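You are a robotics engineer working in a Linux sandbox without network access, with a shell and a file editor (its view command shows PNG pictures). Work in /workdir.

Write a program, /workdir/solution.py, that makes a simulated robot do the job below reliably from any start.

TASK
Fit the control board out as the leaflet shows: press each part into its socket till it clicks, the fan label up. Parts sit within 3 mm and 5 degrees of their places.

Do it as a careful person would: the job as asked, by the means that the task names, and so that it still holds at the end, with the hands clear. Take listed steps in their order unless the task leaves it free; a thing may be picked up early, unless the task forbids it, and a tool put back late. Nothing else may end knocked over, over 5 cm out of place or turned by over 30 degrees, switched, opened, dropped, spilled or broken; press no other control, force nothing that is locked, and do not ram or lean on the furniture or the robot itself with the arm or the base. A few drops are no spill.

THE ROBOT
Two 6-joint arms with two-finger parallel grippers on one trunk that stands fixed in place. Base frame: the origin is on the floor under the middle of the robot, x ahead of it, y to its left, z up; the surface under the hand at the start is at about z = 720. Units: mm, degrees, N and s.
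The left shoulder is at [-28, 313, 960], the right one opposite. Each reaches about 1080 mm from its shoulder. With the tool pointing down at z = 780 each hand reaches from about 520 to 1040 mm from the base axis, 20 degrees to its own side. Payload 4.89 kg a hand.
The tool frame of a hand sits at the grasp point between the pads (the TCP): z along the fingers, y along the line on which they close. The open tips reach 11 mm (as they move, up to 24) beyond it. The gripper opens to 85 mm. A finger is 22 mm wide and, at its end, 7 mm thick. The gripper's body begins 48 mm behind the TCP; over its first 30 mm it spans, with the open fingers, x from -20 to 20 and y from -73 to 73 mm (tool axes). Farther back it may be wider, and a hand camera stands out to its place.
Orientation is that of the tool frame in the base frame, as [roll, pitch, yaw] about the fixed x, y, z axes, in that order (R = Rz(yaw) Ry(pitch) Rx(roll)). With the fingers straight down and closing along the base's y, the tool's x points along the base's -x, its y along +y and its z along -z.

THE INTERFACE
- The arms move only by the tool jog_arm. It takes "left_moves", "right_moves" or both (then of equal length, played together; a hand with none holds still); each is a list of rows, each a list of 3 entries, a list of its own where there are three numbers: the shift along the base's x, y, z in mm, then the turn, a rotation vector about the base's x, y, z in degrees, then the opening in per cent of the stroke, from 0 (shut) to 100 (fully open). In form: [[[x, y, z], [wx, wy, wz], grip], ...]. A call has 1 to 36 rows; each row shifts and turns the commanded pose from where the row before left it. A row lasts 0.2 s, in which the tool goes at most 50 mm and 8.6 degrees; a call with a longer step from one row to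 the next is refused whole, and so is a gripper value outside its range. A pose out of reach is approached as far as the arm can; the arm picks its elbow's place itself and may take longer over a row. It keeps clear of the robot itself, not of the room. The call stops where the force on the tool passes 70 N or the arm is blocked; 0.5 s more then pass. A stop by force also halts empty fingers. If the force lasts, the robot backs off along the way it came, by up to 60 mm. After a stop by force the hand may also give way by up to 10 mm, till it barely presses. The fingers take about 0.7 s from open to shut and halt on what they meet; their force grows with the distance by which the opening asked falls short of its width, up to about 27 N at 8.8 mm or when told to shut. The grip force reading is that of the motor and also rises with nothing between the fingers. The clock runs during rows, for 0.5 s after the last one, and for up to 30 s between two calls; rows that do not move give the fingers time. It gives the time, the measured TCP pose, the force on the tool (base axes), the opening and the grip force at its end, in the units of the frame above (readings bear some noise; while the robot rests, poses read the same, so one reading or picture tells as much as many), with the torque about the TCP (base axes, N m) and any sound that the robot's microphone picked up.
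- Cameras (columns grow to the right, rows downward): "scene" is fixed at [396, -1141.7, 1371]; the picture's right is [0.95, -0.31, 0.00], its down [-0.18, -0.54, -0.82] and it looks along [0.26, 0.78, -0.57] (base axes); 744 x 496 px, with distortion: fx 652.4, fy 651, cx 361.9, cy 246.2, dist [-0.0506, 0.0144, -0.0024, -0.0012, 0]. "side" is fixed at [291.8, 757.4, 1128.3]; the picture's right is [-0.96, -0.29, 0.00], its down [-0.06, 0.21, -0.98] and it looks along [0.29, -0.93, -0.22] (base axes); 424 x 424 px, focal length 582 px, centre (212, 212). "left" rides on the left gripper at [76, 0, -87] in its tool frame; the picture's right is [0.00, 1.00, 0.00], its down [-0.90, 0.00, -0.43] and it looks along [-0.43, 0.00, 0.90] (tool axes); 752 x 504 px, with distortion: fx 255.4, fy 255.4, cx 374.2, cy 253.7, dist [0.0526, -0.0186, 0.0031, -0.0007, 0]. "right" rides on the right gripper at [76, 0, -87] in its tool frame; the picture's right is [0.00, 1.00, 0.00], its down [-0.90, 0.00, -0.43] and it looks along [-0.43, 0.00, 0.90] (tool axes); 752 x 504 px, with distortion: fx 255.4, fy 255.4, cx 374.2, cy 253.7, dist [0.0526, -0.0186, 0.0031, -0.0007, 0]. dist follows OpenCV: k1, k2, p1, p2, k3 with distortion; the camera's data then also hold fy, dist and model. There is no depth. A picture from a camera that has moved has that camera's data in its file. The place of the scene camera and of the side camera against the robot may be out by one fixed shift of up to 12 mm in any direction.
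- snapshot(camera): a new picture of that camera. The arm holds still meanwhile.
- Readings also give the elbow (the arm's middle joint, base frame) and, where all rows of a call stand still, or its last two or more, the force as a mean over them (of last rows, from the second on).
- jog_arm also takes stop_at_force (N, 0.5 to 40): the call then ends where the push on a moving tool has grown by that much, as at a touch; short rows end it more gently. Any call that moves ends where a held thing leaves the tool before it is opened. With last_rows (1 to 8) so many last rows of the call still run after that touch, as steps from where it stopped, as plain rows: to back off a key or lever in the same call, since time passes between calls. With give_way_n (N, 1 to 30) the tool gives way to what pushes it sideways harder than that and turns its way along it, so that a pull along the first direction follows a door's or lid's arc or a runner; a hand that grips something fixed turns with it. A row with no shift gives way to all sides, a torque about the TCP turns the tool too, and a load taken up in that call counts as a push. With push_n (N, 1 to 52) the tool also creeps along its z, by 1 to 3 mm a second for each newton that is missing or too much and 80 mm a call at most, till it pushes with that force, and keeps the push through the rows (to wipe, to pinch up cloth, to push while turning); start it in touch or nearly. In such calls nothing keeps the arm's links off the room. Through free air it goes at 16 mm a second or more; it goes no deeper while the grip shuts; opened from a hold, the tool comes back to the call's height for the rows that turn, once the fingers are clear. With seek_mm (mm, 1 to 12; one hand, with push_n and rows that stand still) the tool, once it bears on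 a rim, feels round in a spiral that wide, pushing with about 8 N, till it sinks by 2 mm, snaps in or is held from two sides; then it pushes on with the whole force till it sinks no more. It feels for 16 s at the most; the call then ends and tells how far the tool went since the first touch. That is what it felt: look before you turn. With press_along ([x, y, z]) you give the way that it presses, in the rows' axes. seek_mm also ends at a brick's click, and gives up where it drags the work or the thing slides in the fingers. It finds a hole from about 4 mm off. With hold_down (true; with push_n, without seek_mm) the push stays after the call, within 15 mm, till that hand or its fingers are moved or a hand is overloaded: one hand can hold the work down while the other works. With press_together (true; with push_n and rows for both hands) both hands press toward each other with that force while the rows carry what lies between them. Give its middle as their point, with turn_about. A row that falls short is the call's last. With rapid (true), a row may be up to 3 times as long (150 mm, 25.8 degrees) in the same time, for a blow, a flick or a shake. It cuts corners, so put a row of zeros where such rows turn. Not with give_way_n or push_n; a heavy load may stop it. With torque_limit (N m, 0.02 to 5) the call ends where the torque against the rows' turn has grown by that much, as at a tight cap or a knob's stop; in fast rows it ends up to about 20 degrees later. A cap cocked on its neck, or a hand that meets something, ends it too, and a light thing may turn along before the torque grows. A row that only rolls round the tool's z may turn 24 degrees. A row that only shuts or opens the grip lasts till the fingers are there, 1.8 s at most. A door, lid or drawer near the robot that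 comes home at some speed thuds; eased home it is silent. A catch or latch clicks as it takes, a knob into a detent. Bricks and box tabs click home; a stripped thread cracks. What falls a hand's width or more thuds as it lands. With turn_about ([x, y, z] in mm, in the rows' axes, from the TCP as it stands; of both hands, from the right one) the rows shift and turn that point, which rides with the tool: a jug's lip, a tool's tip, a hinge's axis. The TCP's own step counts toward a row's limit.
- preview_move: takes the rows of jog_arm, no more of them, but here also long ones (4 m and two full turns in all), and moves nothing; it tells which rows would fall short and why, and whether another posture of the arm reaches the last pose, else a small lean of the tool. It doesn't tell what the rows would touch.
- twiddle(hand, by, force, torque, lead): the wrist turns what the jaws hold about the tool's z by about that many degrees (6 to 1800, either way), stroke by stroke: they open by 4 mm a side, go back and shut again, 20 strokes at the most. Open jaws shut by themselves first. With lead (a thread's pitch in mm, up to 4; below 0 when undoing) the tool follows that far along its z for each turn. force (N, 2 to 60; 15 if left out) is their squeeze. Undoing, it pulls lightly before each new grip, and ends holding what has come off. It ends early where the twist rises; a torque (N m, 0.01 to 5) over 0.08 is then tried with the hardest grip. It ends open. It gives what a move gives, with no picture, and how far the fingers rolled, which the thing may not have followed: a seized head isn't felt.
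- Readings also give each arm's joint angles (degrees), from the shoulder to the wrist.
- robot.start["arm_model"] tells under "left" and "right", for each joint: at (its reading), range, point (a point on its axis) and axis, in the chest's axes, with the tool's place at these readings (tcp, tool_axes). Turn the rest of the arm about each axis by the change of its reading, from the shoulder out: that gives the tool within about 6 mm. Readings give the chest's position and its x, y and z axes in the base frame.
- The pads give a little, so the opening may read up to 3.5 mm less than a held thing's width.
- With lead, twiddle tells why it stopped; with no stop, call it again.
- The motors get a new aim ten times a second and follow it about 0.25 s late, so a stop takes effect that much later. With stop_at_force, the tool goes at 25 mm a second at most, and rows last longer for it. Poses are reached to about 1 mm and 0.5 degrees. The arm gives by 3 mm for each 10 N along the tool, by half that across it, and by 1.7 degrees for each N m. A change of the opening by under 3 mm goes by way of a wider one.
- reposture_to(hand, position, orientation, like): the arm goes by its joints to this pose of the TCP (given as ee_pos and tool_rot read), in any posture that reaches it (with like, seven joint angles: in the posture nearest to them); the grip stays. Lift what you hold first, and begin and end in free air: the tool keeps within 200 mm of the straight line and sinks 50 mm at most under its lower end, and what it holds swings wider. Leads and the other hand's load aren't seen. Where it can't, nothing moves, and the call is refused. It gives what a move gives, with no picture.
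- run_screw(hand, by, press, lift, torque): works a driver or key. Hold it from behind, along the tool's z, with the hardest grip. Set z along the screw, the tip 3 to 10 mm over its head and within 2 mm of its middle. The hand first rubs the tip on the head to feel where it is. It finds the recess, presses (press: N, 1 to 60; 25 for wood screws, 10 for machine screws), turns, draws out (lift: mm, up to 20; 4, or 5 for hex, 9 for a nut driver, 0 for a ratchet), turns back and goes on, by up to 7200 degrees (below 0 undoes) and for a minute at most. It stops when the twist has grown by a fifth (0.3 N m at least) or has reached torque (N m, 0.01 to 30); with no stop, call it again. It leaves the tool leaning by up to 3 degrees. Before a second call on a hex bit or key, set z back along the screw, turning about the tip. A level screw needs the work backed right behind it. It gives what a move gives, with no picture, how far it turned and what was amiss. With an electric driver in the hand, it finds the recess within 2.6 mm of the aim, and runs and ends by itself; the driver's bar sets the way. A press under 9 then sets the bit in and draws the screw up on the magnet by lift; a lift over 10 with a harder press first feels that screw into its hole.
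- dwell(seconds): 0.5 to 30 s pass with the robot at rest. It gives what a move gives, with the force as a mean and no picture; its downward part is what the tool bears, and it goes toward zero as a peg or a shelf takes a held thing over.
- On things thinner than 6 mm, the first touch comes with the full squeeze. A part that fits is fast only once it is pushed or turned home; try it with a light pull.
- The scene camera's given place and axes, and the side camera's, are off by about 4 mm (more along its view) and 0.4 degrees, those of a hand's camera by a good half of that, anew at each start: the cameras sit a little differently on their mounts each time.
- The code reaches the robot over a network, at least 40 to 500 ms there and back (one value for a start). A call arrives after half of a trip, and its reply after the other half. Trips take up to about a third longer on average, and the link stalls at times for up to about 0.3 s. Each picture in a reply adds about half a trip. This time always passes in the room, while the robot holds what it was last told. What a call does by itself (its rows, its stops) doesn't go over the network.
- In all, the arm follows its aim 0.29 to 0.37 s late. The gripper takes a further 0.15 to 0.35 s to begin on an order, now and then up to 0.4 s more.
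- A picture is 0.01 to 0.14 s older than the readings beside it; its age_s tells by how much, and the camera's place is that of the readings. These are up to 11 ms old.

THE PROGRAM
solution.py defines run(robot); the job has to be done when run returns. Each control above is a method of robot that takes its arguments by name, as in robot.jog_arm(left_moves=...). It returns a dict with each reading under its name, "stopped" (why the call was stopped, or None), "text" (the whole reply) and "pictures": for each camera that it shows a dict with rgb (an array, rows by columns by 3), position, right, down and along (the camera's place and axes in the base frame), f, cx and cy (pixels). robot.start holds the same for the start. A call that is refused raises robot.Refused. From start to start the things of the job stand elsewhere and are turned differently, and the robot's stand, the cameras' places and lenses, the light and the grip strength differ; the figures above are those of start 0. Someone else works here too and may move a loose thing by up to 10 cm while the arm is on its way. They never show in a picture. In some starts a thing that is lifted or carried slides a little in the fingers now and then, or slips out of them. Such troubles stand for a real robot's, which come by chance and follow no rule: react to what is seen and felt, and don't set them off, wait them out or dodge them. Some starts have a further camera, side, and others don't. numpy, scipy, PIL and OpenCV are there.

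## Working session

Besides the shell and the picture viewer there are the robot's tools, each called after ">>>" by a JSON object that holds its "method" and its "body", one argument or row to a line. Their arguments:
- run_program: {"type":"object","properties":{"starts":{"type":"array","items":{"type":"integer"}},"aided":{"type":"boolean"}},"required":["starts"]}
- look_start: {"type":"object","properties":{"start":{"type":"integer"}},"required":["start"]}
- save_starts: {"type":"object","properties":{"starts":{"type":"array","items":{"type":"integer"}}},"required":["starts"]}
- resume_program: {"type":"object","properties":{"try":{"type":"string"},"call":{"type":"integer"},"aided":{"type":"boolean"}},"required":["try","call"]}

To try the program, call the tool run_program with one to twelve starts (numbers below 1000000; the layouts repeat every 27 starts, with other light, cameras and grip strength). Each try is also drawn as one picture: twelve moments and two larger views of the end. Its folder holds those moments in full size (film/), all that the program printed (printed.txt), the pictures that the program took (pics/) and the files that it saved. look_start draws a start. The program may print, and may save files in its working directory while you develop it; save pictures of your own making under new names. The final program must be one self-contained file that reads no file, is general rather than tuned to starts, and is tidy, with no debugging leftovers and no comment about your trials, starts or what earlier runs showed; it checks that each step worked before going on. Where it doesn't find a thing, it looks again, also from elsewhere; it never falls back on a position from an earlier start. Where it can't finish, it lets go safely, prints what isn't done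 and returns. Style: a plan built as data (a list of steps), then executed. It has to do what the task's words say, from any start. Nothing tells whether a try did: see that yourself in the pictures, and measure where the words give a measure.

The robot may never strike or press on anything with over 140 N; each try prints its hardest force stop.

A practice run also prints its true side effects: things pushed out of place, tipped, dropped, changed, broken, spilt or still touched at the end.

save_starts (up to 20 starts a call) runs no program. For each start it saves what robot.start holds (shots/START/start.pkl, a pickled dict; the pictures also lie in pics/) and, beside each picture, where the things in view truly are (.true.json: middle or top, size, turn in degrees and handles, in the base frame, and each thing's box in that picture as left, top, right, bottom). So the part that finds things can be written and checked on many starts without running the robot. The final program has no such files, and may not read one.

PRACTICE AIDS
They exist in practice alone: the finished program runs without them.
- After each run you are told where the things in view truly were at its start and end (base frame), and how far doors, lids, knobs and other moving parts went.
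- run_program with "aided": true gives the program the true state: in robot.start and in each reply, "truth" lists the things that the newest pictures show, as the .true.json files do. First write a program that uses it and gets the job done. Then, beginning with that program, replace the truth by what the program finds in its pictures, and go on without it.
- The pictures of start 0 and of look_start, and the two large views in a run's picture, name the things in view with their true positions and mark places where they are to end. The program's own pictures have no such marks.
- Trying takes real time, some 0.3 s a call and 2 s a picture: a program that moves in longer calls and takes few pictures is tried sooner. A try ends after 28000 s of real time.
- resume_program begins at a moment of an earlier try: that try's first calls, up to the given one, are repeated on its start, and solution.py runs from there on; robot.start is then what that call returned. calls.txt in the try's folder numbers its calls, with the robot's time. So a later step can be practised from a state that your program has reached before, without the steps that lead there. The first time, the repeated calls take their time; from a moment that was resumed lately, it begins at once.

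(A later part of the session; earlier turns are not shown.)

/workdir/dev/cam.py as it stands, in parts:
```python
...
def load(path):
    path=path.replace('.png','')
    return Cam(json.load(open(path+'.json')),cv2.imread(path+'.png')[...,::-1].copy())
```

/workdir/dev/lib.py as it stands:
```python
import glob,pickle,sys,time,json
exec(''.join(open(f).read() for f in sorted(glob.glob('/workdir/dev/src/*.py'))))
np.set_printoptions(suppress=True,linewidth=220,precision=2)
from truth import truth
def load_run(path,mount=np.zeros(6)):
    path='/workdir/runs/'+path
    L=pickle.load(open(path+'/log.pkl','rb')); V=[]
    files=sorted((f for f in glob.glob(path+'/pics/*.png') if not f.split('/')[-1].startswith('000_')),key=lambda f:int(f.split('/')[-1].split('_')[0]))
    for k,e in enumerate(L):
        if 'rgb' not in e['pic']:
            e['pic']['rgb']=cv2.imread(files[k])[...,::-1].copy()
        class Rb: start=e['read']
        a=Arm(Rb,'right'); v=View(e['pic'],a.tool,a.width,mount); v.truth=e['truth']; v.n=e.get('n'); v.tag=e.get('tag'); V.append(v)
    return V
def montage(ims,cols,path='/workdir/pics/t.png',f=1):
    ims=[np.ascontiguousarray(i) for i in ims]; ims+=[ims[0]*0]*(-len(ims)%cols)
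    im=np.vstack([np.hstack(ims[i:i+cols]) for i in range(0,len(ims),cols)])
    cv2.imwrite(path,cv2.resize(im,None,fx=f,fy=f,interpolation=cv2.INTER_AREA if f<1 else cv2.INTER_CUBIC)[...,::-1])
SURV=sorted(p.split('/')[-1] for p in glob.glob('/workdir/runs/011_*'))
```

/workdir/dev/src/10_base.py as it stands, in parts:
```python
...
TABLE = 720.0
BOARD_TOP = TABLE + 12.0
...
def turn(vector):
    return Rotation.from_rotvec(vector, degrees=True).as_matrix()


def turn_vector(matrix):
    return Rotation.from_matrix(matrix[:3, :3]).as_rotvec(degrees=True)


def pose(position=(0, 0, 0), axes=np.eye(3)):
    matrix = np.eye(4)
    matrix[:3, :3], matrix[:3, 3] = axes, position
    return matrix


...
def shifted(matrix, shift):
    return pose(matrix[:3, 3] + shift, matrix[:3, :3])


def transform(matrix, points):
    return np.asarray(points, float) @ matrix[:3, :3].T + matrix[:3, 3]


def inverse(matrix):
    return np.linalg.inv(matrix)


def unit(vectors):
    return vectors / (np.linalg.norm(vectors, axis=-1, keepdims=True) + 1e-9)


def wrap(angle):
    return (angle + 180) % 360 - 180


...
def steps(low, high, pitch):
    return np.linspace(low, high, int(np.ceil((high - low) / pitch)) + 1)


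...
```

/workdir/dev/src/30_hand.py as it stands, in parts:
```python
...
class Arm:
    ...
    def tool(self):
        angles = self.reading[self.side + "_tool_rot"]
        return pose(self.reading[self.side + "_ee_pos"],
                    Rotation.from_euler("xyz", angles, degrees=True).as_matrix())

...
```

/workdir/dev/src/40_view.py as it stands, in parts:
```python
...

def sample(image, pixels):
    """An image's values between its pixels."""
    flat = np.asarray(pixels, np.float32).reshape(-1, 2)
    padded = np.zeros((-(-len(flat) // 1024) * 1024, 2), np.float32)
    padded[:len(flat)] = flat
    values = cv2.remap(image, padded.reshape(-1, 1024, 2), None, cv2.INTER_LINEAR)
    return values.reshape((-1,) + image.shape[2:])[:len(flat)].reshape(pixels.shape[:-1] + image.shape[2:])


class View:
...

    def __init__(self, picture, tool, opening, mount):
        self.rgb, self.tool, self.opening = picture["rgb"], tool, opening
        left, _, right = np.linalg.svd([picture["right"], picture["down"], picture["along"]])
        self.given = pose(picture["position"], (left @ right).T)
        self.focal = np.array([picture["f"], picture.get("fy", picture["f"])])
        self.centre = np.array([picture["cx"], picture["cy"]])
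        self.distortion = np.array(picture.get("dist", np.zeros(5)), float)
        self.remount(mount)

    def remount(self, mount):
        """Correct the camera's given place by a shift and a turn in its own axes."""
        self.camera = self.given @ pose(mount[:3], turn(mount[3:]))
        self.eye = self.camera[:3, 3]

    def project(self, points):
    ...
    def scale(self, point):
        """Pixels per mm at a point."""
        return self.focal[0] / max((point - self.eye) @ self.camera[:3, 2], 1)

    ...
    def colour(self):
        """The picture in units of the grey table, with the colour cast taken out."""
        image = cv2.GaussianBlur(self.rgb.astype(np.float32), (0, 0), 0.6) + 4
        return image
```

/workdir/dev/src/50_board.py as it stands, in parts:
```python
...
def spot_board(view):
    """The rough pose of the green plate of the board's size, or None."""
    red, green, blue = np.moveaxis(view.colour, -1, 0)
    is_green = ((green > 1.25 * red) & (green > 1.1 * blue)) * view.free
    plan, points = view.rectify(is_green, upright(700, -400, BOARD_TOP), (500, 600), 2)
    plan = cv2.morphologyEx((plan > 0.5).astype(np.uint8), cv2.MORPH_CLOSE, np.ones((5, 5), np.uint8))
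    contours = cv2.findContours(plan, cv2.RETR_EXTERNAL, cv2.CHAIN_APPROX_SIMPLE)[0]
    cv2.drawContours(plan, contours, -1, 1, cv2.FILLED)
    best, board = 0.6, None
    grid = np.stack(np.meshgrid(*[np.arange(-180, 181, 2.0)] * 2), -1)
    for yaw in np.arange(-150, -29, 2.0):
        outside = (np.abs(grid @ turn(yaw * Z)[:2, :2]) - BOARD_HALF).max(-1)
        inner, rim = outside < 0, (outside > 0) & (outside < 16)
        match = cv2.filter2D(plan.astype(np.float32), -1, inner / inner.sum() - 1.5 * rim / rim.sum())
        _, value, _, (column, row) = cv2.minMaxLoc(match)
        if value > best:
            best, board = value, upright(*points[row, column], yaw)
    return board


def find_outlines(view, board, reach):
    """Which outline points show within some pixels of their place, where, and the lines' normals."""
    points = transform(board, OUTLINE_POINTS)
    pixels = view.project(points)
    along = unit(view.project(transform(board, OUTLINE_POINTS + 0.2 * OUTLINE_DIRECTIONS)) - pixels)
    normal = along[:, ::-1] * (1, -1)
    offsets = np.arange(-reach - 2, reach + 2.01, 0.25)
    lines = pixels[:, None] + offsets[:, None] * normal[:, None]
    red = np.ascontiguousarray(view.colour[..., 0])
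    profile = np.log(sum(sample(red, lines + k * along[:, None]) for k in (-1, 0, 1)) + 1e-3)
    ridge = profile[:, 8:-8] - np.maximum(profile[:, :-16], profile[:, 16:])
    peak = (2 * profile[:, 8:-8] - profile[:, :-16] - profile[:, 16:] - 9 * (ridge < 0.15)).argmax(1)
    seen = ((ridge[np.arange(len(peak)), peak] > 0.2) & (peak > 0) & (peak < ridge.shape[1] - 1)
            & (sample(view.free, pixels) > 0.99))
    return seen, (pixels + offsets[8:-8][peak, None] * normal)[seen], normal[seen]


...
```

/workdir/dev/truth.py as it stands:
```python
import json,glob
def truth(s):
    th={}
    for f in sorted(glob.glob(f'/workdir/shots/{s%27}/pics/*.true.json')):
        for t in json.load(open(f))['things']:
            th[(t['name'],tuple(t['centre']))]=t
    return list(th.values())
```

View /workdir/pics/t.png

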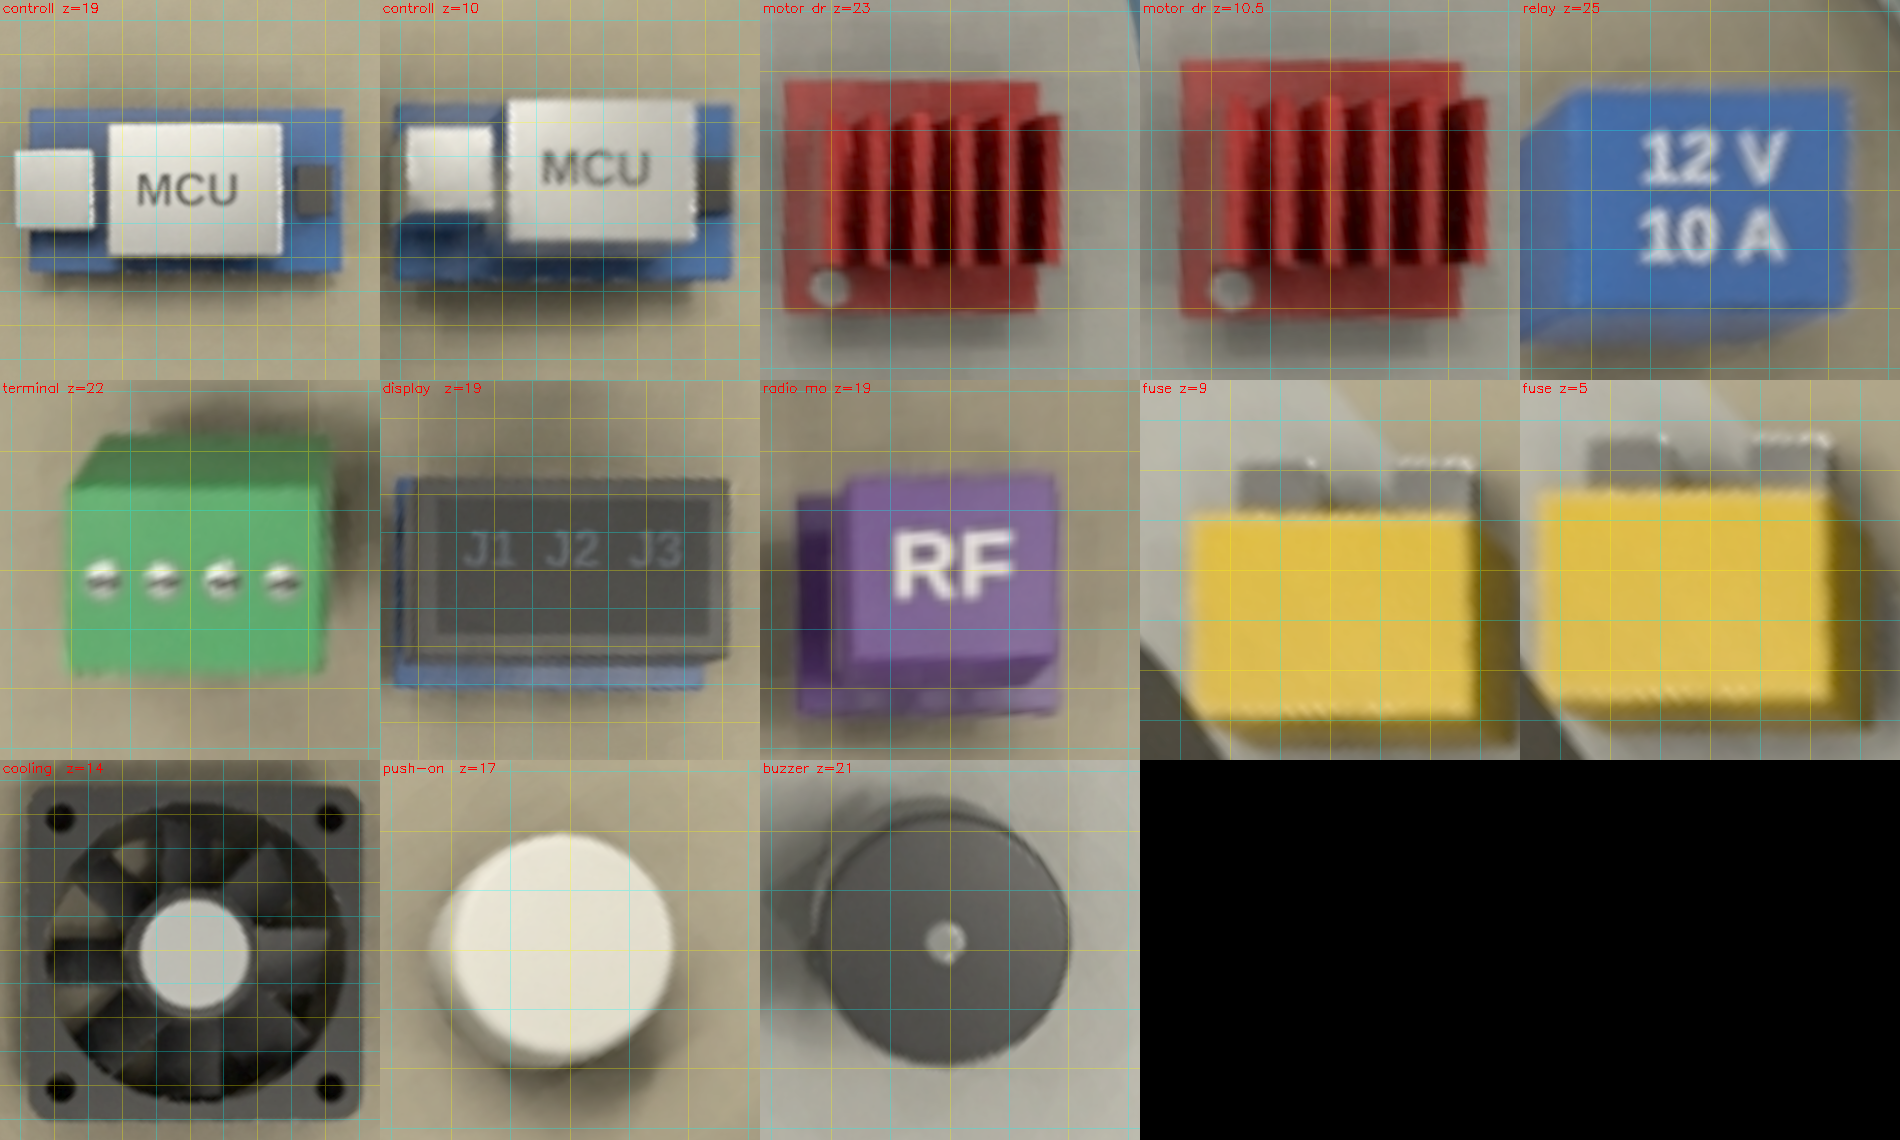

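```bash
cd /workdir/dev; cat > src/15_shape.py <<'E'
# ------------------------------------------------------------------ shapes

@dataclass
class Solid:
    """An upright convex prism of one colour."""
    outline: np.ndarray
    low: float
    high: float
    colour: str

    @cached_property
    def sides(self):
        runs = np.roll(self.outline, -1, 0) - self.outline
        return np.c_[unit(runs[:, ::-1] * (1, -1)), np.zeros(len(runs))]

    @cached_property
    def planes(self):
        offsets = (self.sides[:, :2] * self.outline).sum(1)
        return np.r_[self.sides, [Z, -Z]], np.r_[offsets, self.high, -self.low]

    @cached_property
    def corners(self):
        return np.array([(x, y, z) for z in (self.low, self.high) for x, y in self.outline])

    def holds(self, points):
        normals, offsets = self.planes
        return (points @ normals.T < offsets).all(-1)

    def blocks(self, points, directions):
        """For each direction and point: does the ray from the point meet this solid?"""
        normals, offsets = self.planes
        speed = (directions @ normals.T + 1e-6)[:, None].astype(np.float32)
        times = (offsets - points @ normals.T).astype(np.float32) / speed
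        enter = np.where(speed < 0, times, 0).max(-1)
        return np.maximum(enter, 0) < np.where(speed > 0, times, np.inf).min(-1)

    def faces(self, pitch):
        """Points spread over the surface, each with its normal and its share of the area."""
        def cells(low, high):
            borders = steps(low, high, pitch)
            return (borders[1:] + borders[:-1]) / 2, borders[1] - borders[0]

        (xs, wide), (ys, deep) = (cells(*span) for span in zip(self.outline.min(0), self.outline.max(0)))
        for x, y in product(xs, ys):
            if self.holds(np.array([x, y, (self.low + self.high) / 2])):
                yield (x, y, self.high), Z, wide * deep
                yield (x, y, self.low), -Z, wide * deep
        zs, tall = cells(self.low, self.high)
        for a, b, side in zip(self.outline, np.roll(self.outline, -1, 0), self.sides):
            runs, long = cells(0, np.linalg.norm(b - a))
            for run, z in product(runs, zs if tall > 0.5 else []):
                yield (*(a + run * unit(b - a)), z), side, long * tall

    def edges(self, pitch):
        """Points along the edges, each with the normals of its two faces and its share of the length."""
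        def line(a, b, one, other):
            count = int(np.ceil(np.linalg.norm(b - a) / pitch))
            for share in (np.arange(count) + 0.5) / count:
                yield a + share * (b - a), one, other, np.linalg.norm(b - a) / count

        lower, upper = np.split(self.corners, 2)
        for k, side in enumerate(self.sides):
            following = (k + 1) % len(self.sides)
            yield from line(upper[k], upper[following], Z, side)
            if self.high - self.low > 0.5:
                yield from line(lower[k], lower[following], -Z, side)
                yield from line(lower[k], upper[k], self.sides[k - 1], side)


def block(xs, ys, zs, colour):
    """A box; a single number in place of a span stands for that width about the middle."""
    (left, right), (front, back) = (np.multiply(s, (-0.5, 0.5)) if np.isscalar(s) else s for s in (xs, ys))
    return Solid(np.array([(left, front), (right, front), (right, back), (left, back)], float), *zs, colour)


def drum(radius, zs, colour, middle=(0, 0)):
    angles = np.linspace(0, 2 * np.pi, 24 if radius > 5 else 8, endpoint=False)
    return Solid(middle + radius * np.c_[np.cos(angles), np.sin(angles)], *zs, colour)


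def spread(count):
    """Directions spread evenly over the sphere."""
    height, angle = np.linspace(1, -1, 2 * count + 1)[1::2], 2.39996 * np.arange(count)
    return np.c_[np.sqrt(1 - height ** 2)[:, None] * np.c_[np.cos(angle), np.sin(angle)], height]


SIGHT_LINES = spread(500)


class Shape:
    """Sample points on the faces and edges of some solids, and from where each can be seen."""

    def __init__(self, solids):
        faces = [(*face, solid.colour) for solid in solids for face in solid.faces(3.5)]
        edges = [edge for solid in solids for edge in solid.edges(3.0)]
        faces = [f for f in faces if not any(s.holds(f[0] + 0.05 * f[1]) for s in solids)]
        edges = [e for e in edges if not any(s.holds(e[0] + 0.05 * (e[1] + e[2])) for s in solids)]
        self.points, self.normals, self.areas, self.colours = map(np.array, zip(*faces))
        self.edges, self.one, self.other, self.lengths = map(np.array, zip(*edges))
        self.tangents = unit(np.cross(self.one, self.other))
        self.sharp = (self.one * self.other).sum(1) < 0.5
        self.corners = np.concatenate([solid.corners for solid in solids])
        self.middle = (self.corners.min(0) + self.corners.max(0)) / 2
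        self.radius = np.linalg.norm(self.corners - self.middle, axis=1).max()
        lifted = np.r_[self.points + 0.1 * self.normals, self.edges + 0.1 * (self.one + self.other)]
        hidden = np.any([solid.blocks(lifted, SIGHT_LINES) for solid in solids], 0)
        self.face_seen, self.edge_seen = np.split(~hidden, [len(self.points)], 1)

    def weights(self, eyes):
        """How much each face point and each edge point shows from eyes given in the shape's frame."""
        toward = unit(eyes - self.middle)
        nearest = (toward @ SIGHT_LINES.T).argmax(1)

        def facing(normals, points):
            heights = eyes @ normals.T - (normals * points).sum(1)
            return heights / np.linalg.norm(eyes - self.middle, axis=1)[:, None]

        faces = np.maximum(facing(self.normals, self.points), 0) * self.areas * self.face_seen[nearest]
        one, other = facing(self.one, self.edges), facing(self.other, self.edges)
        border = (one > 0) != (other > 0)
        crease = (np.minimum(one, other) > 0) & self.sharp
        shortening = np.sqrt(np.maximum(1 - (toward @ self.tangents.T) ** 2, 0))
        return faces, (border + 0.4 * crease) * self.lengths * shortening * self.edge_seen[nearest]


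E
cat > src/20_data.py <<'E'
# ------------------------------------------------------------------ the parts and the board

@dataclass(eq=False)
class Kind:
    """One kind of part."""
    name: str
    solids: list
    colour: str
    marks: tuple = ()
    fold: int = 1

    @cached_property
    def shape(self):
        return Shape(self.solids)


PLATE = (8.2, 9.6)


def pin_rows(front, back, gap):
    return [block(length, (y - 0.5, y + 0.5), (0, 8.2), "pins") for length, y in ((front, -gap / 2), (back, gap / 2))]


CONTROLLER = Kind("controller", [block(50, 26, PLATE, "blue"), block((-11.5, 14.5), 20, (9.6, 19), "metal"),
                                 block((-25.5, -13.5), 12, (9.6, 18), "metal"),
                                 block((16.5, 22.5), 8, (9.6, 12), "black")], "blue")
DRIVER = Kind("motor driver", [block(24, 22, PLATE, "red"), block(20, 13, (9.6, 23), "red"),
                               drum(1.7, (9.6, 11), "metal", (-8.5, -8.5))], "red")
RELAY = Kind("relay", [block(24, 19, (8.4, 25), "blue")], "blue")
PLUG = Kind("terminal plug", [block(22, 16, (7.5, 22), "green"), block(19.5, 10, (0, 7.5), "green")], "green", fold=2)
FUSE = Kind("fuse", [block(28.5, 9, (8, 28), "yellow"), block((-12, -3.5), 1.2, (0, 8), "metal"),
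                     block((3.5, 12), 1.2, (0, 8), "metal")], "yellow", fold=2)
DISPLAY = Kind("display", [block(44, 30, PLATE, "blue"), block(42, 24, (9.6, 19), "black")], "black")
RADIO = Kind("radio", [block(24, 20, PLATE, "purple"), block(18, 16, (9.6, 19), "purple")], "purple")
BUZZER = Kind("buzzer", [drum(11, (8.2, 21), "black"), drum(1.7, (21, 21.1), "metal")], "black", fold=2)
KNOB = Kind("knob", [drum(10, (0, 11), "white"), drum(9.4, (11, 17), "white")], "white", fold=0)
FAN = Kind("fan", [block(50, 50, (0, 14), "black"), drum(8, (14, 14.1), "white")], "black", fold=4)

BOARD_HALF = np.array([125.0, 80.0])
OUTLINES = [(-104, 56, 25.6, 20.9), (-62, 56, 25.6, 20.9), (-10, 54, 27.8, 17.8), (30, 54, 27.8, 17.8),
            (70, 54, 27.8, 17.8), (-84, 4, 45.8, 28.9), (-10, 6, 28.1, 24.3), (30, 6, 28.1, 24.3),
            (70, 6, 28.1, 24.3), (104, 8, 20.3, 19.0), (-94, -48, 38.2, 30.9), (-2, -50, 25.6, 20.8),
            (44, -50, 31.8, 8.9), (90, -50, 31.8, 8.9)]


E
cat >> lib.py <<'E'
NAMES={'controller module':CONTROLLER,'motor driver':DRIVER,'relay':RELAY,'terminal plug':PLUG,'fuse':FUSE,'display module':DISPLAY,'radio module':RADIO,'buzzer':BUZZER,'push-on knob':KNOB,'cooling fan':FAN}
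def true_pose(t):
    k=NAMES[t['name']]; R=turn(t['yaw']*Z)@turn(t['tilt']*X)
    c=np.array(t['centre'],float)
    if t['tilt']==0: return k,pose((c[0],c[1],t['foot_top_z'][0]),R)
    return k,pose(c-R@k.shape.middle,R)
E
python3 - <<'E'
from lib import *
cal=pickle.load(open('cal.pkl','rb'))
t=time.time()
for k in NAMES.values(): print(k.name,len(k.shape.points),len(k.shape.edges),end='; ')
print(time.time()-t)
from collections import defaultdict
D=defaultdict(list)
for r in SURV:
    b,m=cal[r]; V=load_run(r,m); s=int(r[9:])
    out=[]
    ref=None
    for v in V:
        P=transform(b,[(x,y,-12) for x in range(-200,380,20) for y in range(-300,140,20) if x>275 or y<-225])
        uv=v.project(P); ok=sample(v.free,uv)>.99
        c=np.median(sample(v.colour,uv[ok]),0) if ok.sum()>10 else np.zeros(3)
        if ref is None: ref=c
        P=transform(b,[(x,y,0) for x in range(-120,110,7) for y in range(-70,70,7)]); uv=v.project(P); ok=sample(v.free,uv)>.99
        out.append(int(np.median(sample(v.colour,uv[ok])[:,1])))
    print(r,ref,out)
    for v in V[5:]:
        for nm,PP in dict(mat=[(x,y,-12) for x in range(-250,250,30) for y in (-190,-150,-110)],bluemat=[(-345,y,-12) for y in range(-190,140,10)],board=[(x,y,0) for x in range(-120,110,15) for y in (-25,32)],table=[(x,y,-12) for x in (-300,300,350) for y in range(-300,140,20)],blk=[(x,y,-2) for x in (-200,-190,-180) for y in (85,95,100)]).items():
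            uv=v.project(transform(b,PP)); ok=sample(v.free,uv)>.99
            if ok.sum()>3: D[nm].append(np.median(sample(v.colour,uv[ok]),0)[None]/ref)
        for t in truth(s):
            k,T=true_pose(t); sh=k.shape
            if np.linalg.norm(T[:3,3]-v.eye)>380: continue
            w=sh.weights(transform(inverse(T),v.eye)[None])[0][0]; uv=v.project(transform(T,sh.points))
            if (sample(v.free,uv)<.99).any(): continue
            for c in set(sh.colours):
                ok=(sh.colours==c)&(w>.3*sh.areas)
                if ok.sum()>3: D[k.name[:6]+' '+c].append(sample(v.colour,uv[ok])/ref)
for k in sorted(D):
    c=np.log(np.concatenate(D[k])); f=np.c_[c.max(1),c[:,0]-c[:,1],c[:,2]-c[:,1]]
    print(f'{k:16s}',*[np.percentile(f[:,i],[5,25,50,75,95]) for i in range(3)])
pickle.dump(dict(D),open('cols.pkl','wb'))
E
```

```text
controller 434 197; motor driver 214 128; relay 214 84; terminal plug 241 110; fuse 248 120; display 385 164; radio 186 104; buzzer 170 176; knob 216 216; fan 690 180; 0.8929977416992188
011_start27 [155.22 166.38 168.48] [98, 102, 94, 101, 81, 101, 90, 77, 98, 99, 106]
011_start28 [142.52 138.98 132.8 ] [84, 99, 94, 93, 71, 103, 79, 80, 90, 100, 104]
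011_start30 [159.58 164.49 163.22] [99, 98, 95, 96, 80, 92, 73, 75, 103, 99, 115]
011_start33 [165.61 172.41 167.99] [105, 85, 79, 80, 82, 104, 84, 93, 98, 88, 87]
011_start35 [165.54 162.27 158.88] [106, 106, 94, 102, 82, 102, 75, 71, 91, 107, 110]
011_start39 [141.51 148.51 146.73] [90, 88, 81, 93, 74, 101, 80, 78, 86, 92, 91]
011_start41 [174.81 167.41 152.68] [110, 114, 99, 102, 86, 114, 88, 87, 99, 113, 107]
011_start43 [155.39 159.65 155.62] [101, 96, 90, 91, 78, 103, 82, 75, 84, 101, 107]
blk              [-0.7  -0.63 -0.59 -0.54 -0.37] [-0.03 -0.03 -0.02 -0.02 -0.01] [0.05 0.06 0.06 0.07 0.08]
bluemat          [-0.18 -0.1  -0.06 -0.02  0.13] [-0.38 -0.36 -0.35 -0.34 -0.31] [0.26 0.27 0.28 0.29 0.3 ]
board            [-0.71 -0.55 -0.45 -0.38 -0.28] [-0.97 -0.93 -0.88 -0.71 -0.62] [-0.38 -0.37 -0.35 -0.31 -0.28]
buzzer black     [-1.56 -1.27 -1.12 -0.96 -0.61] [-0.02 -0.    0.01  0.04  0.07] [-0.13 -0.05  0.02  0.04  0.06]
contro black     [-1.23 -1.06 -0.93 -0.73 -0.48] [-0.43 -0.24 -0.11 -0.03  0.  ] [0.04 0.12 0.25 0.37 0.53]
contro blue      [-0.94 -0.62 -0.41 -0.25  0.02] [-0.59 -0.41 -0.26 -0.12 -0.02] [0.09 0.26 0.4  0.51 0.59]
contro metal     [-0.73 -0.33 -0.1   0.07  0.43] [-0.23 -0.02 -0.    0.    0.02] [0.   0.02 0.03 0.07 0.39]
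displa black     [-1.52 -1.33 -1.09 -0.87 -0.56] [-0.18 -0.03 -0.01  0.01  0.03] [-0.04  0.04  0.06  0.1   0.32]
displa blue      [-1.06 -0.87 -0.71 -0.52 -0.29] [-0.51 -0.37 -0.21 -0.08 -0.01] [0.06 0.18 0.36 0.47 0.54]
fan black        [-2.34 -1.76 -1.44 -1.16 -0.77] [-0.03 -0.    0.01  0.04  0.07] [-0.13 -0.04  0.02  0.05  0.09]
fan white        [-0.44 -0.02  0.1   0.17  0.21] [-0.01 -0.01 -0.01 -0.    0.  ] [0.03 0.04 0.04 0.04 0.05]
fuse metal       [-0.52 -0.33 -0.17  0.13  0.42] [-0.    0.02  0.04  0.13  0.2 ] [-1.35 -0.42 -0.06 -0.01  0.02]
fuse yellow      [-0.66 -0.01  0.22  0.33  0.44] [0.07 0.18 0.21 0.22 0.23] [-1.54 -1.37 -1.13 -0.83 -0.15]
knob white       [-0.54 -0.28  0.01  0.23  0.37] [0.01 0.02 0.02 0.03 0.05] [-0.09 -0.06 -0.03 -0.02 -0.01]
mat              [-0.14 -0.12 -0.02  0.02  0.13] [0.06 0.06 0.06 0.07 0.08] [-0.15 -0.14 -0.14 -0.13 -0.13]
motor  metal     [-0.66 -0.5  -0.37 -0.28  0.2 ] [0.1  0.32 0.49 0.59 0.74] [-0.05 -0.02 -0.01  0.01  0.03]
motor  red       [-0.84 -0.59 -0.44 -0.26 -0.02] [0.36 0.79 1.17 1.49 1.91] [-0.16 -0.09 -0.02  0.01  0.04]
radio purple     [-1.03 -0.66 -0.32 -0.1   0.21] [0.07 0.22 0.32 0.39 0.49] [0.16 0.44 0.63 0.75 0.89]
relay blue       [-0.68 -0.39  0.01  0.22  0.39] [-0.56 -0.44 -0.32 -0.2  -0.08] [0.22 0.39 0.51 0.6  0.65]
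table            [-0.14 -0.08 -0.02  0.06  0.14] [-0.01 -0.    0.    0.    0.01] [-0.   -0.    0.    0.01  0.01]
termin green     [-0.96 -0.63 -0.32 -0.15  0.02] [-0.97 -0.87 -0.74 -0.56 -0.31] [-0.61 -0.56 -0.5  -0.42 -0.26]
```

```bash
cd /workdir/dev; python3 - <<'E'
s=open('src/40_view.py').read()
a=s.index('    @cached_property\n    def colour')
s=s[:a]+'''    @cached_property
    def colour(self):
        """The picture as shares of the table's grey, which takes out the colour cast."""
        return (cv2.GaussianBlur(self.rgb.astype(np.float32), (0, 0), 0.5) + 4) / np.float32(self.grey)

    @cached_property
    def likeness(self):
        """For each name in COLOURS, how well each pixel fits it, from 0 to 1."""
        red, green, blue = np.moveaxis(np.log(self.colour), -1, 0)
        light = np.maximum(np.maximum(red, green), blue)
        strength, hue = np.hypot(red - green, blue - green), np.degrees(np.arctan2(blue - green, red - green))
        around = np.log((cv2.medianBlur(self.rgb.max(-1), 61) + 4.0) / max(self.grey))
        maps = {name: ramp(strength, 0.3 * full, full) * ramp(np.abs(wrap(hue - middle)), 2.5 * width, width)
                for name, (middle, width, full) in HUES.items()}
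        maps["black"] = ramp(light, -0.45, -0.85) * ramp(strength, 0.5, 0.25)
        maps["grey"] = ramp(light, -1.0, -0.6) * ramp(strength, 0.25, 0.1)
        maps["white"] = ramp(light - around, 0.02, 0.15) * ramp(strength, 0.16, 0.09)
        return np.array([maps[name] for name in COLOURS], np.float32)

    @cached_property
    def contrast(self):
        """The products xx, xy and yy of the picture's slopes, summed over its colours."""
        image = np.log(self.colour + 0.08)
        dx, dy = (cv2.Scharr(image, -1, k, 1 - k, scale=1 / 32) for k in (1, 0))
        return np.stack([(dx * dx).mean(-1), (dx * dy).mean(-1), (dy * dy).mean(-1)], -1)


'''
s=s.replace("def __init__(self, picture, tool, opening, mount):\n        self.rgb, self.tool, self.opening = picture[\"rgb\"], tool, opening","def __init__(self, picture, tool, opening, mount, grey):\n        self.rgb, self.tool, self.opening, self.grey = picture[\"rgb\"], tool, opening, grey")
s=s.replace('''def sample(image''','''HUES = {"red": (0, 12, 0.6), "purple": (63, 14, 0.45), "blue": (120, 9, 0.42),
        "green": (215, 6, 0.5), "yellow": (281, 9, 0.7)}
COLOURS = [*HUES, "black", "grey", "white"]


def ramp(values, zero, one):
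    return np.clip((values - zero) / (one - zero), 0, 1)


def sample(image''')
open('src/40_view.py','w').write(s)
s=open('src/20_data.py').read().replace('"metal"','"grey"')
s=s.replace('[drum(10, (0, 11), "white"), drum(9.4, (11, 17), "white")]','[drum(9.8, (0, 16.9), "grey"), drum(9.4, (16.9, 17), "white")]')
open('src/20_data.py','w').write(s)
s=open('lib.py').read()
s=s.replace("def load_run(path,mount=np.zeros(6)):","def load_run(path,mount=np.zeros(6),grey=(160,160,160)):").replace("a.width,mount)","a.width,mount,grey)")
s+='''
def overlay(v,k,T,size=200,half=None,col=(255,0,255)):
    sh=k.shape; c=v.project(transform(T,sh.middle)); h=(half or sh.radius*1.5)*v.scale(T[:3,3]); f=size/2/h
    im=cv2.warpAffine(v.rgb,np.array([[f,0,size/2-c[0]*f],[0,f,size/2-c[1]*f]]),(size,size),flags=cv2.INTER_CUBIC); im=(255*(im/255.)**.7).astype(np.uint8)
    w=sh.weights(transform(inverse(T),v.eye)[None])[1][0]
    for p in (v.project(transform(T,sh.edges[w>0]))-c)*f+size/2: cv2.circle(im,(int(p[0]*4),int(p[1]*4)),4,col,-1,cv2.LINE_AA,2)
    return np.ascontiguousarray(im[::-1,::-1])
def label(im,s): cv2.putText(im,s,(2,12),0,.42,(255,255,0),1,cv2.LINE_AA); return im
def load_survey(r):
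    b,m=pickle.load(open('/workdir/dev/cal.pkl','rb'))[r]; V=load_run(r,m); g=table_grey(V[0],b)
    for v in V: v.grey=g
    return b,V
'''
open('lib.py','w').write(s)
s=open('src/50_board.py').read()
s=s.replace("np.moveaxis(view.colour, -1, 0)","np.moveaxis(cv2.GaussianBlur(view.rgb, (0, 0), 0.8) + 4.0, -1, 0)")
s=s.replace("(np.abs(grid @ turn(yaw * Z)[:2, :2]) - BOARD_HALF)","(np.abs(grid @ turn(yaw * Z)[:2, :2] - BOARD_MIDDLE) - BOARD_HALF)")
s=s.replace('''def find_outlines''','''def table_grey(view, board):
    """The colour of the bare table in front of the mat and beside it."""
    spots = [(x, y, TABLE - BOARD_TOP) for x, y in product(range(-200, 400, 15), range(-300, 150, 15))
             if x > 275 or y < -225]
    pixels = view.project(transform(board, spots))
    return np.median(sample(view.rgb, pixels[sample(view.free, pixels) > 0.99]), 0) + 4


def find_outlines''')
s=s.replace("np.ascontiguousarray(view.colour[..., 0])","np.ascontiguousarray(view.colour[..., 0])")
open('src/50_board.py','w').write(s)
s=open('src/20_data.py').read().replace("BOARD_HALF = np.array([125.0, 80.0])","BOARD_MIDDLE, BOARD_HALF = np.array([-6.0, 0.0]), np.array([125.0, 80.0])")
s=s.replace('"red")],','"red")],').replace('''drum(1.7, (9.6, 11), "grey", (-8.5, -8.5))], "red")''','''drum(1.7, (9.6, 11), "grey", (-8.5, -8.5))], "red",
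              marks=[("", (-10.2, -6.8), (-10.2, -6.8), 11)])''')
s=s.replace('''(8.4, 25), "blue")], "blue")''','''(8.4, 25), "blue")], "blue",
             marks=[("12 V", (-6, 6), (1.2, 5.6), 25), ("10 A", (-6, 6), (-5.3, -0.9), 25)])''')
s=s.replace('''(9.6, 19), "black")], "black")
RADIO''','''(9.6, 19), "black")], "black",
               marks=[("J1 J2 J3", (-14.5, 14.5), (0.7, 5.2), 19)])
RADIO''')
s=s.replace('''(9.6, 19), "purple")], "purple")''','''(9.6, 19), "purple")], "purple",
             marks=[("RF", (-5, 5), (-2.8, 3), 19)])''')
open('src/20_data.py','w').write(s)
E
cat > src/60_match.py <<'E'
# ------------------------------------------------------------------ matching a part to pictures

def draw(weights, count):
    """For each row of weights, so many indices, spread in proportion to the weights."""
    sums = np.cumsum(weights + 1e-9, 1)
    rows = np.arange(len(weights))[:, None]
    picks = np.searchsorted((sums / sums[:, -1:] + rows).ravel(), (np.arange(count) + 0.5) / count + rows)
    return picks - rows * weights.shape[1]


class Probe:
    """The points at which a shape, in each of some poses, is compared with one view."""

    def __init__(self, shape, poses, view, count):
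        self.view = view
        eyes = np.einsum("nji,nj->ni", poses[:, :3, :3], view.eye - poses[:, :3, 3])
        faces, edges = shape.weights(eyes)
        colours = np.array([COLOURS.index(name) for name in shape.colours])
        for colour in set(colours):
            faces[:, colours == colour] /= np.sqrt(faces[:, colours == colour].sum(1, keepdims=True) + 20)
        face, edge = draw(faces, count), draw(edges, count)
        self.points = np.concatenate([shape.points[face], shape.edges[edge]], 1)
        self.colours = colours[face]
        pixels = self.pixels(poses)
        ahead = view.project(place_all(poses, shape.edges[edge] + 0.2 * shape.tangents[edge]))
        self.along = unit(ahead - pixels[:, count:]).astype(np.float32)[:, None]
        self.free = sample(view.free, pixels)[:, None]

    def pixels(self, poses):
        return self.view.project(place_all(poses, self.points)).astype(np.float32)

    def scores(self, pixels, blur):
        """The fit of the colours and of the edges, and the share in view, by pose and shift."""
        view, (on_faces, on_edges) = self.view, np.split(pixels, 2, -2)
        height, width = view.free.shape
        on_faces = on_faces + np.stack([0 * self.colours, height * self.colours], -1)[:, None].astype(np.float32)
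        colour = sample(view.likeness.reshape(-1, width), on_faces)
        xx, xy, yy = np.moveaxis(sample(view.contrast(blur), on_edges), -1, 0)
        dx, dy = np.moveaxis(self.along, -1, 0)
        along = np.maximum(dx * dx * xx + 2 * dx * dy * xy + dy * dy * yy, 0)
        step = np.maximum(np.sqrt(np.maximum(xx + yy - along, 0)) - 1.5 * np.sqrt(along), 0)
        fits = [(value * free).sum(-1) / (free.sum(-1) + 2)
                for value, free in zip((colour, step / (step + 0.05)), np.split(self.free, 2, -1))]
        return *fits, self.free.mean(-1)


def place_all(poses, points):
    return points @ poses[:, :3, :3].transpose(0, 2, 1) + poses[:, None, :3, 3]


def combine(results):
    """One score from several views' results: colours and edges both have to fit."""
    total = sum(share for _, _, share in results) + 0.1
    colour, edges = (sum(result[k] * result[2] for result in results) / total for k in (0, 1))
    return np.sqrt((0.15 + 0.85 * colour) * edges)


def coarse_search(shape, poses, shifts, views, count):
    """The best few of some poses, each at its best shift."""
    middle, scores = transform(poses[0], shape.middle), []
    for batch in np.array_split(poses, 1 + len(poses) * len(shifts) // 8000):
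        results = []
        for view in views:
            probe = Probe(shape, batch, view, 40)
            moves = (view.project(middle + shifts) - view.project(middle)).astype(np.float32)
            results.append(probe.scores(probe.pixels(batch)[:, None] + moves[:, None], 1.2))
        scores.append(combine(results))
    scores, best = np.concatenate(scores), []
    for k in np.argsort(-scores.max(1)):
        if all(np.trace(poses[k, :3, :3] @ other[:3, :3].T) < 2.7 for other in best):
            best.append(shifted(poses[k], shifts[scores[k].argmax()]))
            if len(best) == count:
                break
    return best


def refine(shape, start, views, spreads, rounds=7):
    """Improve a pose by trying ever smaller changes. Gives the pose and its score.

    Each row of spreads is one way in which it may change: a shift and a turn about its middle.
    """
    chance, best = np.random.default_rng(0), start
    for k in range(rounds):
        changes = chance.normal(size=(25 * len(spreads), len(spreads))) @ spreads * 0.62 ** k
        changes = np.r_[changes, -changes]
        probes = [Probe(shape, best[None], view, 100) for view in views]
        tried = changed(best, shape.middle, changes)
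        scores = combine([p.scores(p.pixels(tried)[:, None], 1.2 if k < 2 else 0) for p in probes])[:, 0]
        leaders = np.argsort(-scores)[:len(scores) // 16]
        best = changed(best, shape.middle, changes[leaders].mean(0, keepdims=True))[0]
    return best, score(shape, best, views)


def changed(start, middle, changes):
    turns, pivot = turn(changes[:, 3:]), transform(start, middle)
    poses = np.tile(start, (len(changes), 1, 1))
    poses[:, :3, :3] = turns @ start[:3, :3]
    poses[:, :3, 3] = pivot + turns @ (start[:3, 3] - pivot) + changes[:, :3]
    return poses


def score(shape, where, views):
    probes = [Probe(shape, where[None], view, 100) for view in views]
    return combine([p.scores(p.pixels(where[None])[:, None], 0) for p in probes])[0, 0]


ON_TABLE = np.diag([1.5, 1.5, 0, 0, 0, 5.0])[[0, 1, 5]]
ANY_WAY = np.diag([1.5, 1.5, 1.5, 6.0, 6.0, 6.0])


E
python3 - <<'E'
s=open('/workdir/dev/src/40_view.py').read()
a=s.index('    @cached_property\n    def contrast')
s=s[:a]+'''    def contrast(self, blur):
        """The products xx, xy and yy of the picture's slopes, as means over its colours."""
        if blur not in self.contrasts:
            image = np.log(self.colour + 0.08)
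            dx, dy = (cv2.Scharr(image, -1, k, 1 - k, scale=1 / 32) for k in (1, 0))
            products = np.stack([(dx * dx).mean(-1), (dx * dy).mean(-1), (dy * dy).mean(-1)], -1)
            self.contrasts[blur] = cv2.GaussianBlur(products, (0, 0), blur) if blur else products
        return self.contrasts[blur]


'''
s=s.replace("        self.remount(mount)\n\n","        self.contrasts = {}\n        self.remount(mount)\n\n")
open('/workdir/dev/src/40_view.py','w').write(s)
E
cat > e1.py <<'E'
from lib import *
b0,m0=pickle.load(open('cal0.pkl','rb'))
g=(150,147,135)
V=load_run('010_start0',m0,g)+load_run('005_start0',m0,g)
v=V[0]; print(np.median(v.rgb[60:200,300:450].reshape(-1,3),0))
ims=[]
for name,k in NAMES.items():
    vs=[v for v in V if v.tag.startswith(name)]
    ts=[min((t for t in v.truth if t['name']==name),key=lambda t:np.linalg.norm(np.array(t['centre'][:2])-v.tool[:2,3])) for v in vs]
    t=ts[-1] if name not in('relay',) else ts[0]; vs=[v for v,u in zip(vs,ts) if u['centre']==t['centre']]
    _,T=true_pose(t); t0=time.time()
    F,sc=refine(k.shape,T,vs,ON_TABLE); F6,sc6=refine(k.shape,F,vs,ANY_WAY*.5)
    print(name,len(vs),round(sc,2),(inverse(T)@F)[:3,3],turn_vector(inverse(T)@F),round(sc6,2),(inverse(T)@F6)[:3,3],turn_vector(inverse(T)@F6),round(time.time()-t0,1))
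    ims+=[label(overlay(v,k,F,230),f'{score(k.shape,F,[v]):.2f}') for v in (vs[:2]+vs[-2:])]
montage(ims,8)
E
python3 e1.py
```

```text
[86. 91. 85.]
controller module 7 0.69 [-0.7  -0.08  0.  ] [ 0.    0.   -0.12] 0.69 [-0.71 -0.01  0.12] [ 0.2  -0.22  0.04] 1.3
motor driver 7 0.71 [-0.49  0.14  0.  ] [ 0.    0.   -0.24] 0.71 [-0.53  0.14 -0.14] [ 0.15  0.53 -0.04] 1.1
relay 6 0.7 [ 0.08 -0.39  0.  ] [0.   0.   0.22] 0.7 [ 0.01 -0.51 -0.2 ] [-0.35  1.01  0.05] 0.9
terminal plug 5 0.68 [ 0.19 -0.87  0.  ] [ 0.    0.   -0.26] 0.68 [-0.02 -0.73  0.15] [ 0.43  0.65 -0.57] 0.8
fuse 7 0.72 [-0.49  0.    0.11] [0.   0.54 0.  ] 0.73 [-0.49 -0.13  0.14] [-1.    0.49 -0.74] 1.0
display module 7 0.72 [0.24 0.33 0.  ] [ 0.    0.   -0.38] 0.73 [ 0.3   0.5  -0.36] [ 1.27 -0.37 -0.33] 1.1
radio module 7 0.7 [0.38 0.61 0.  ] [0.   0.   0.85] 0.71 [ 0.65  0.54 -0.33] [ 0.12 -1.17  0.85] 1.1
buzzer 11 0.77 [-0.32  0.66  0.  ] [ 0.    0.   -4.64] 0.78 [ 0.1   0.81 -0.29] [ 0.82 -1.49 -5.02] 1.6
push-on knob 4 0.73 [-1.06  0.39  0.  ] [ 0.    0.   -5.14] 0.74 [-0.84  0.36 -0.55] [-0.2   0.22 -6.36] 0.6
cooling fan 7 0.76 [ 0.85 -0.3   0.  ] [0. 0. 0.] 0.78 [ 0.7  -0.22 -0.67] [-0.19 -0.63 -0.03] 1.1
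```

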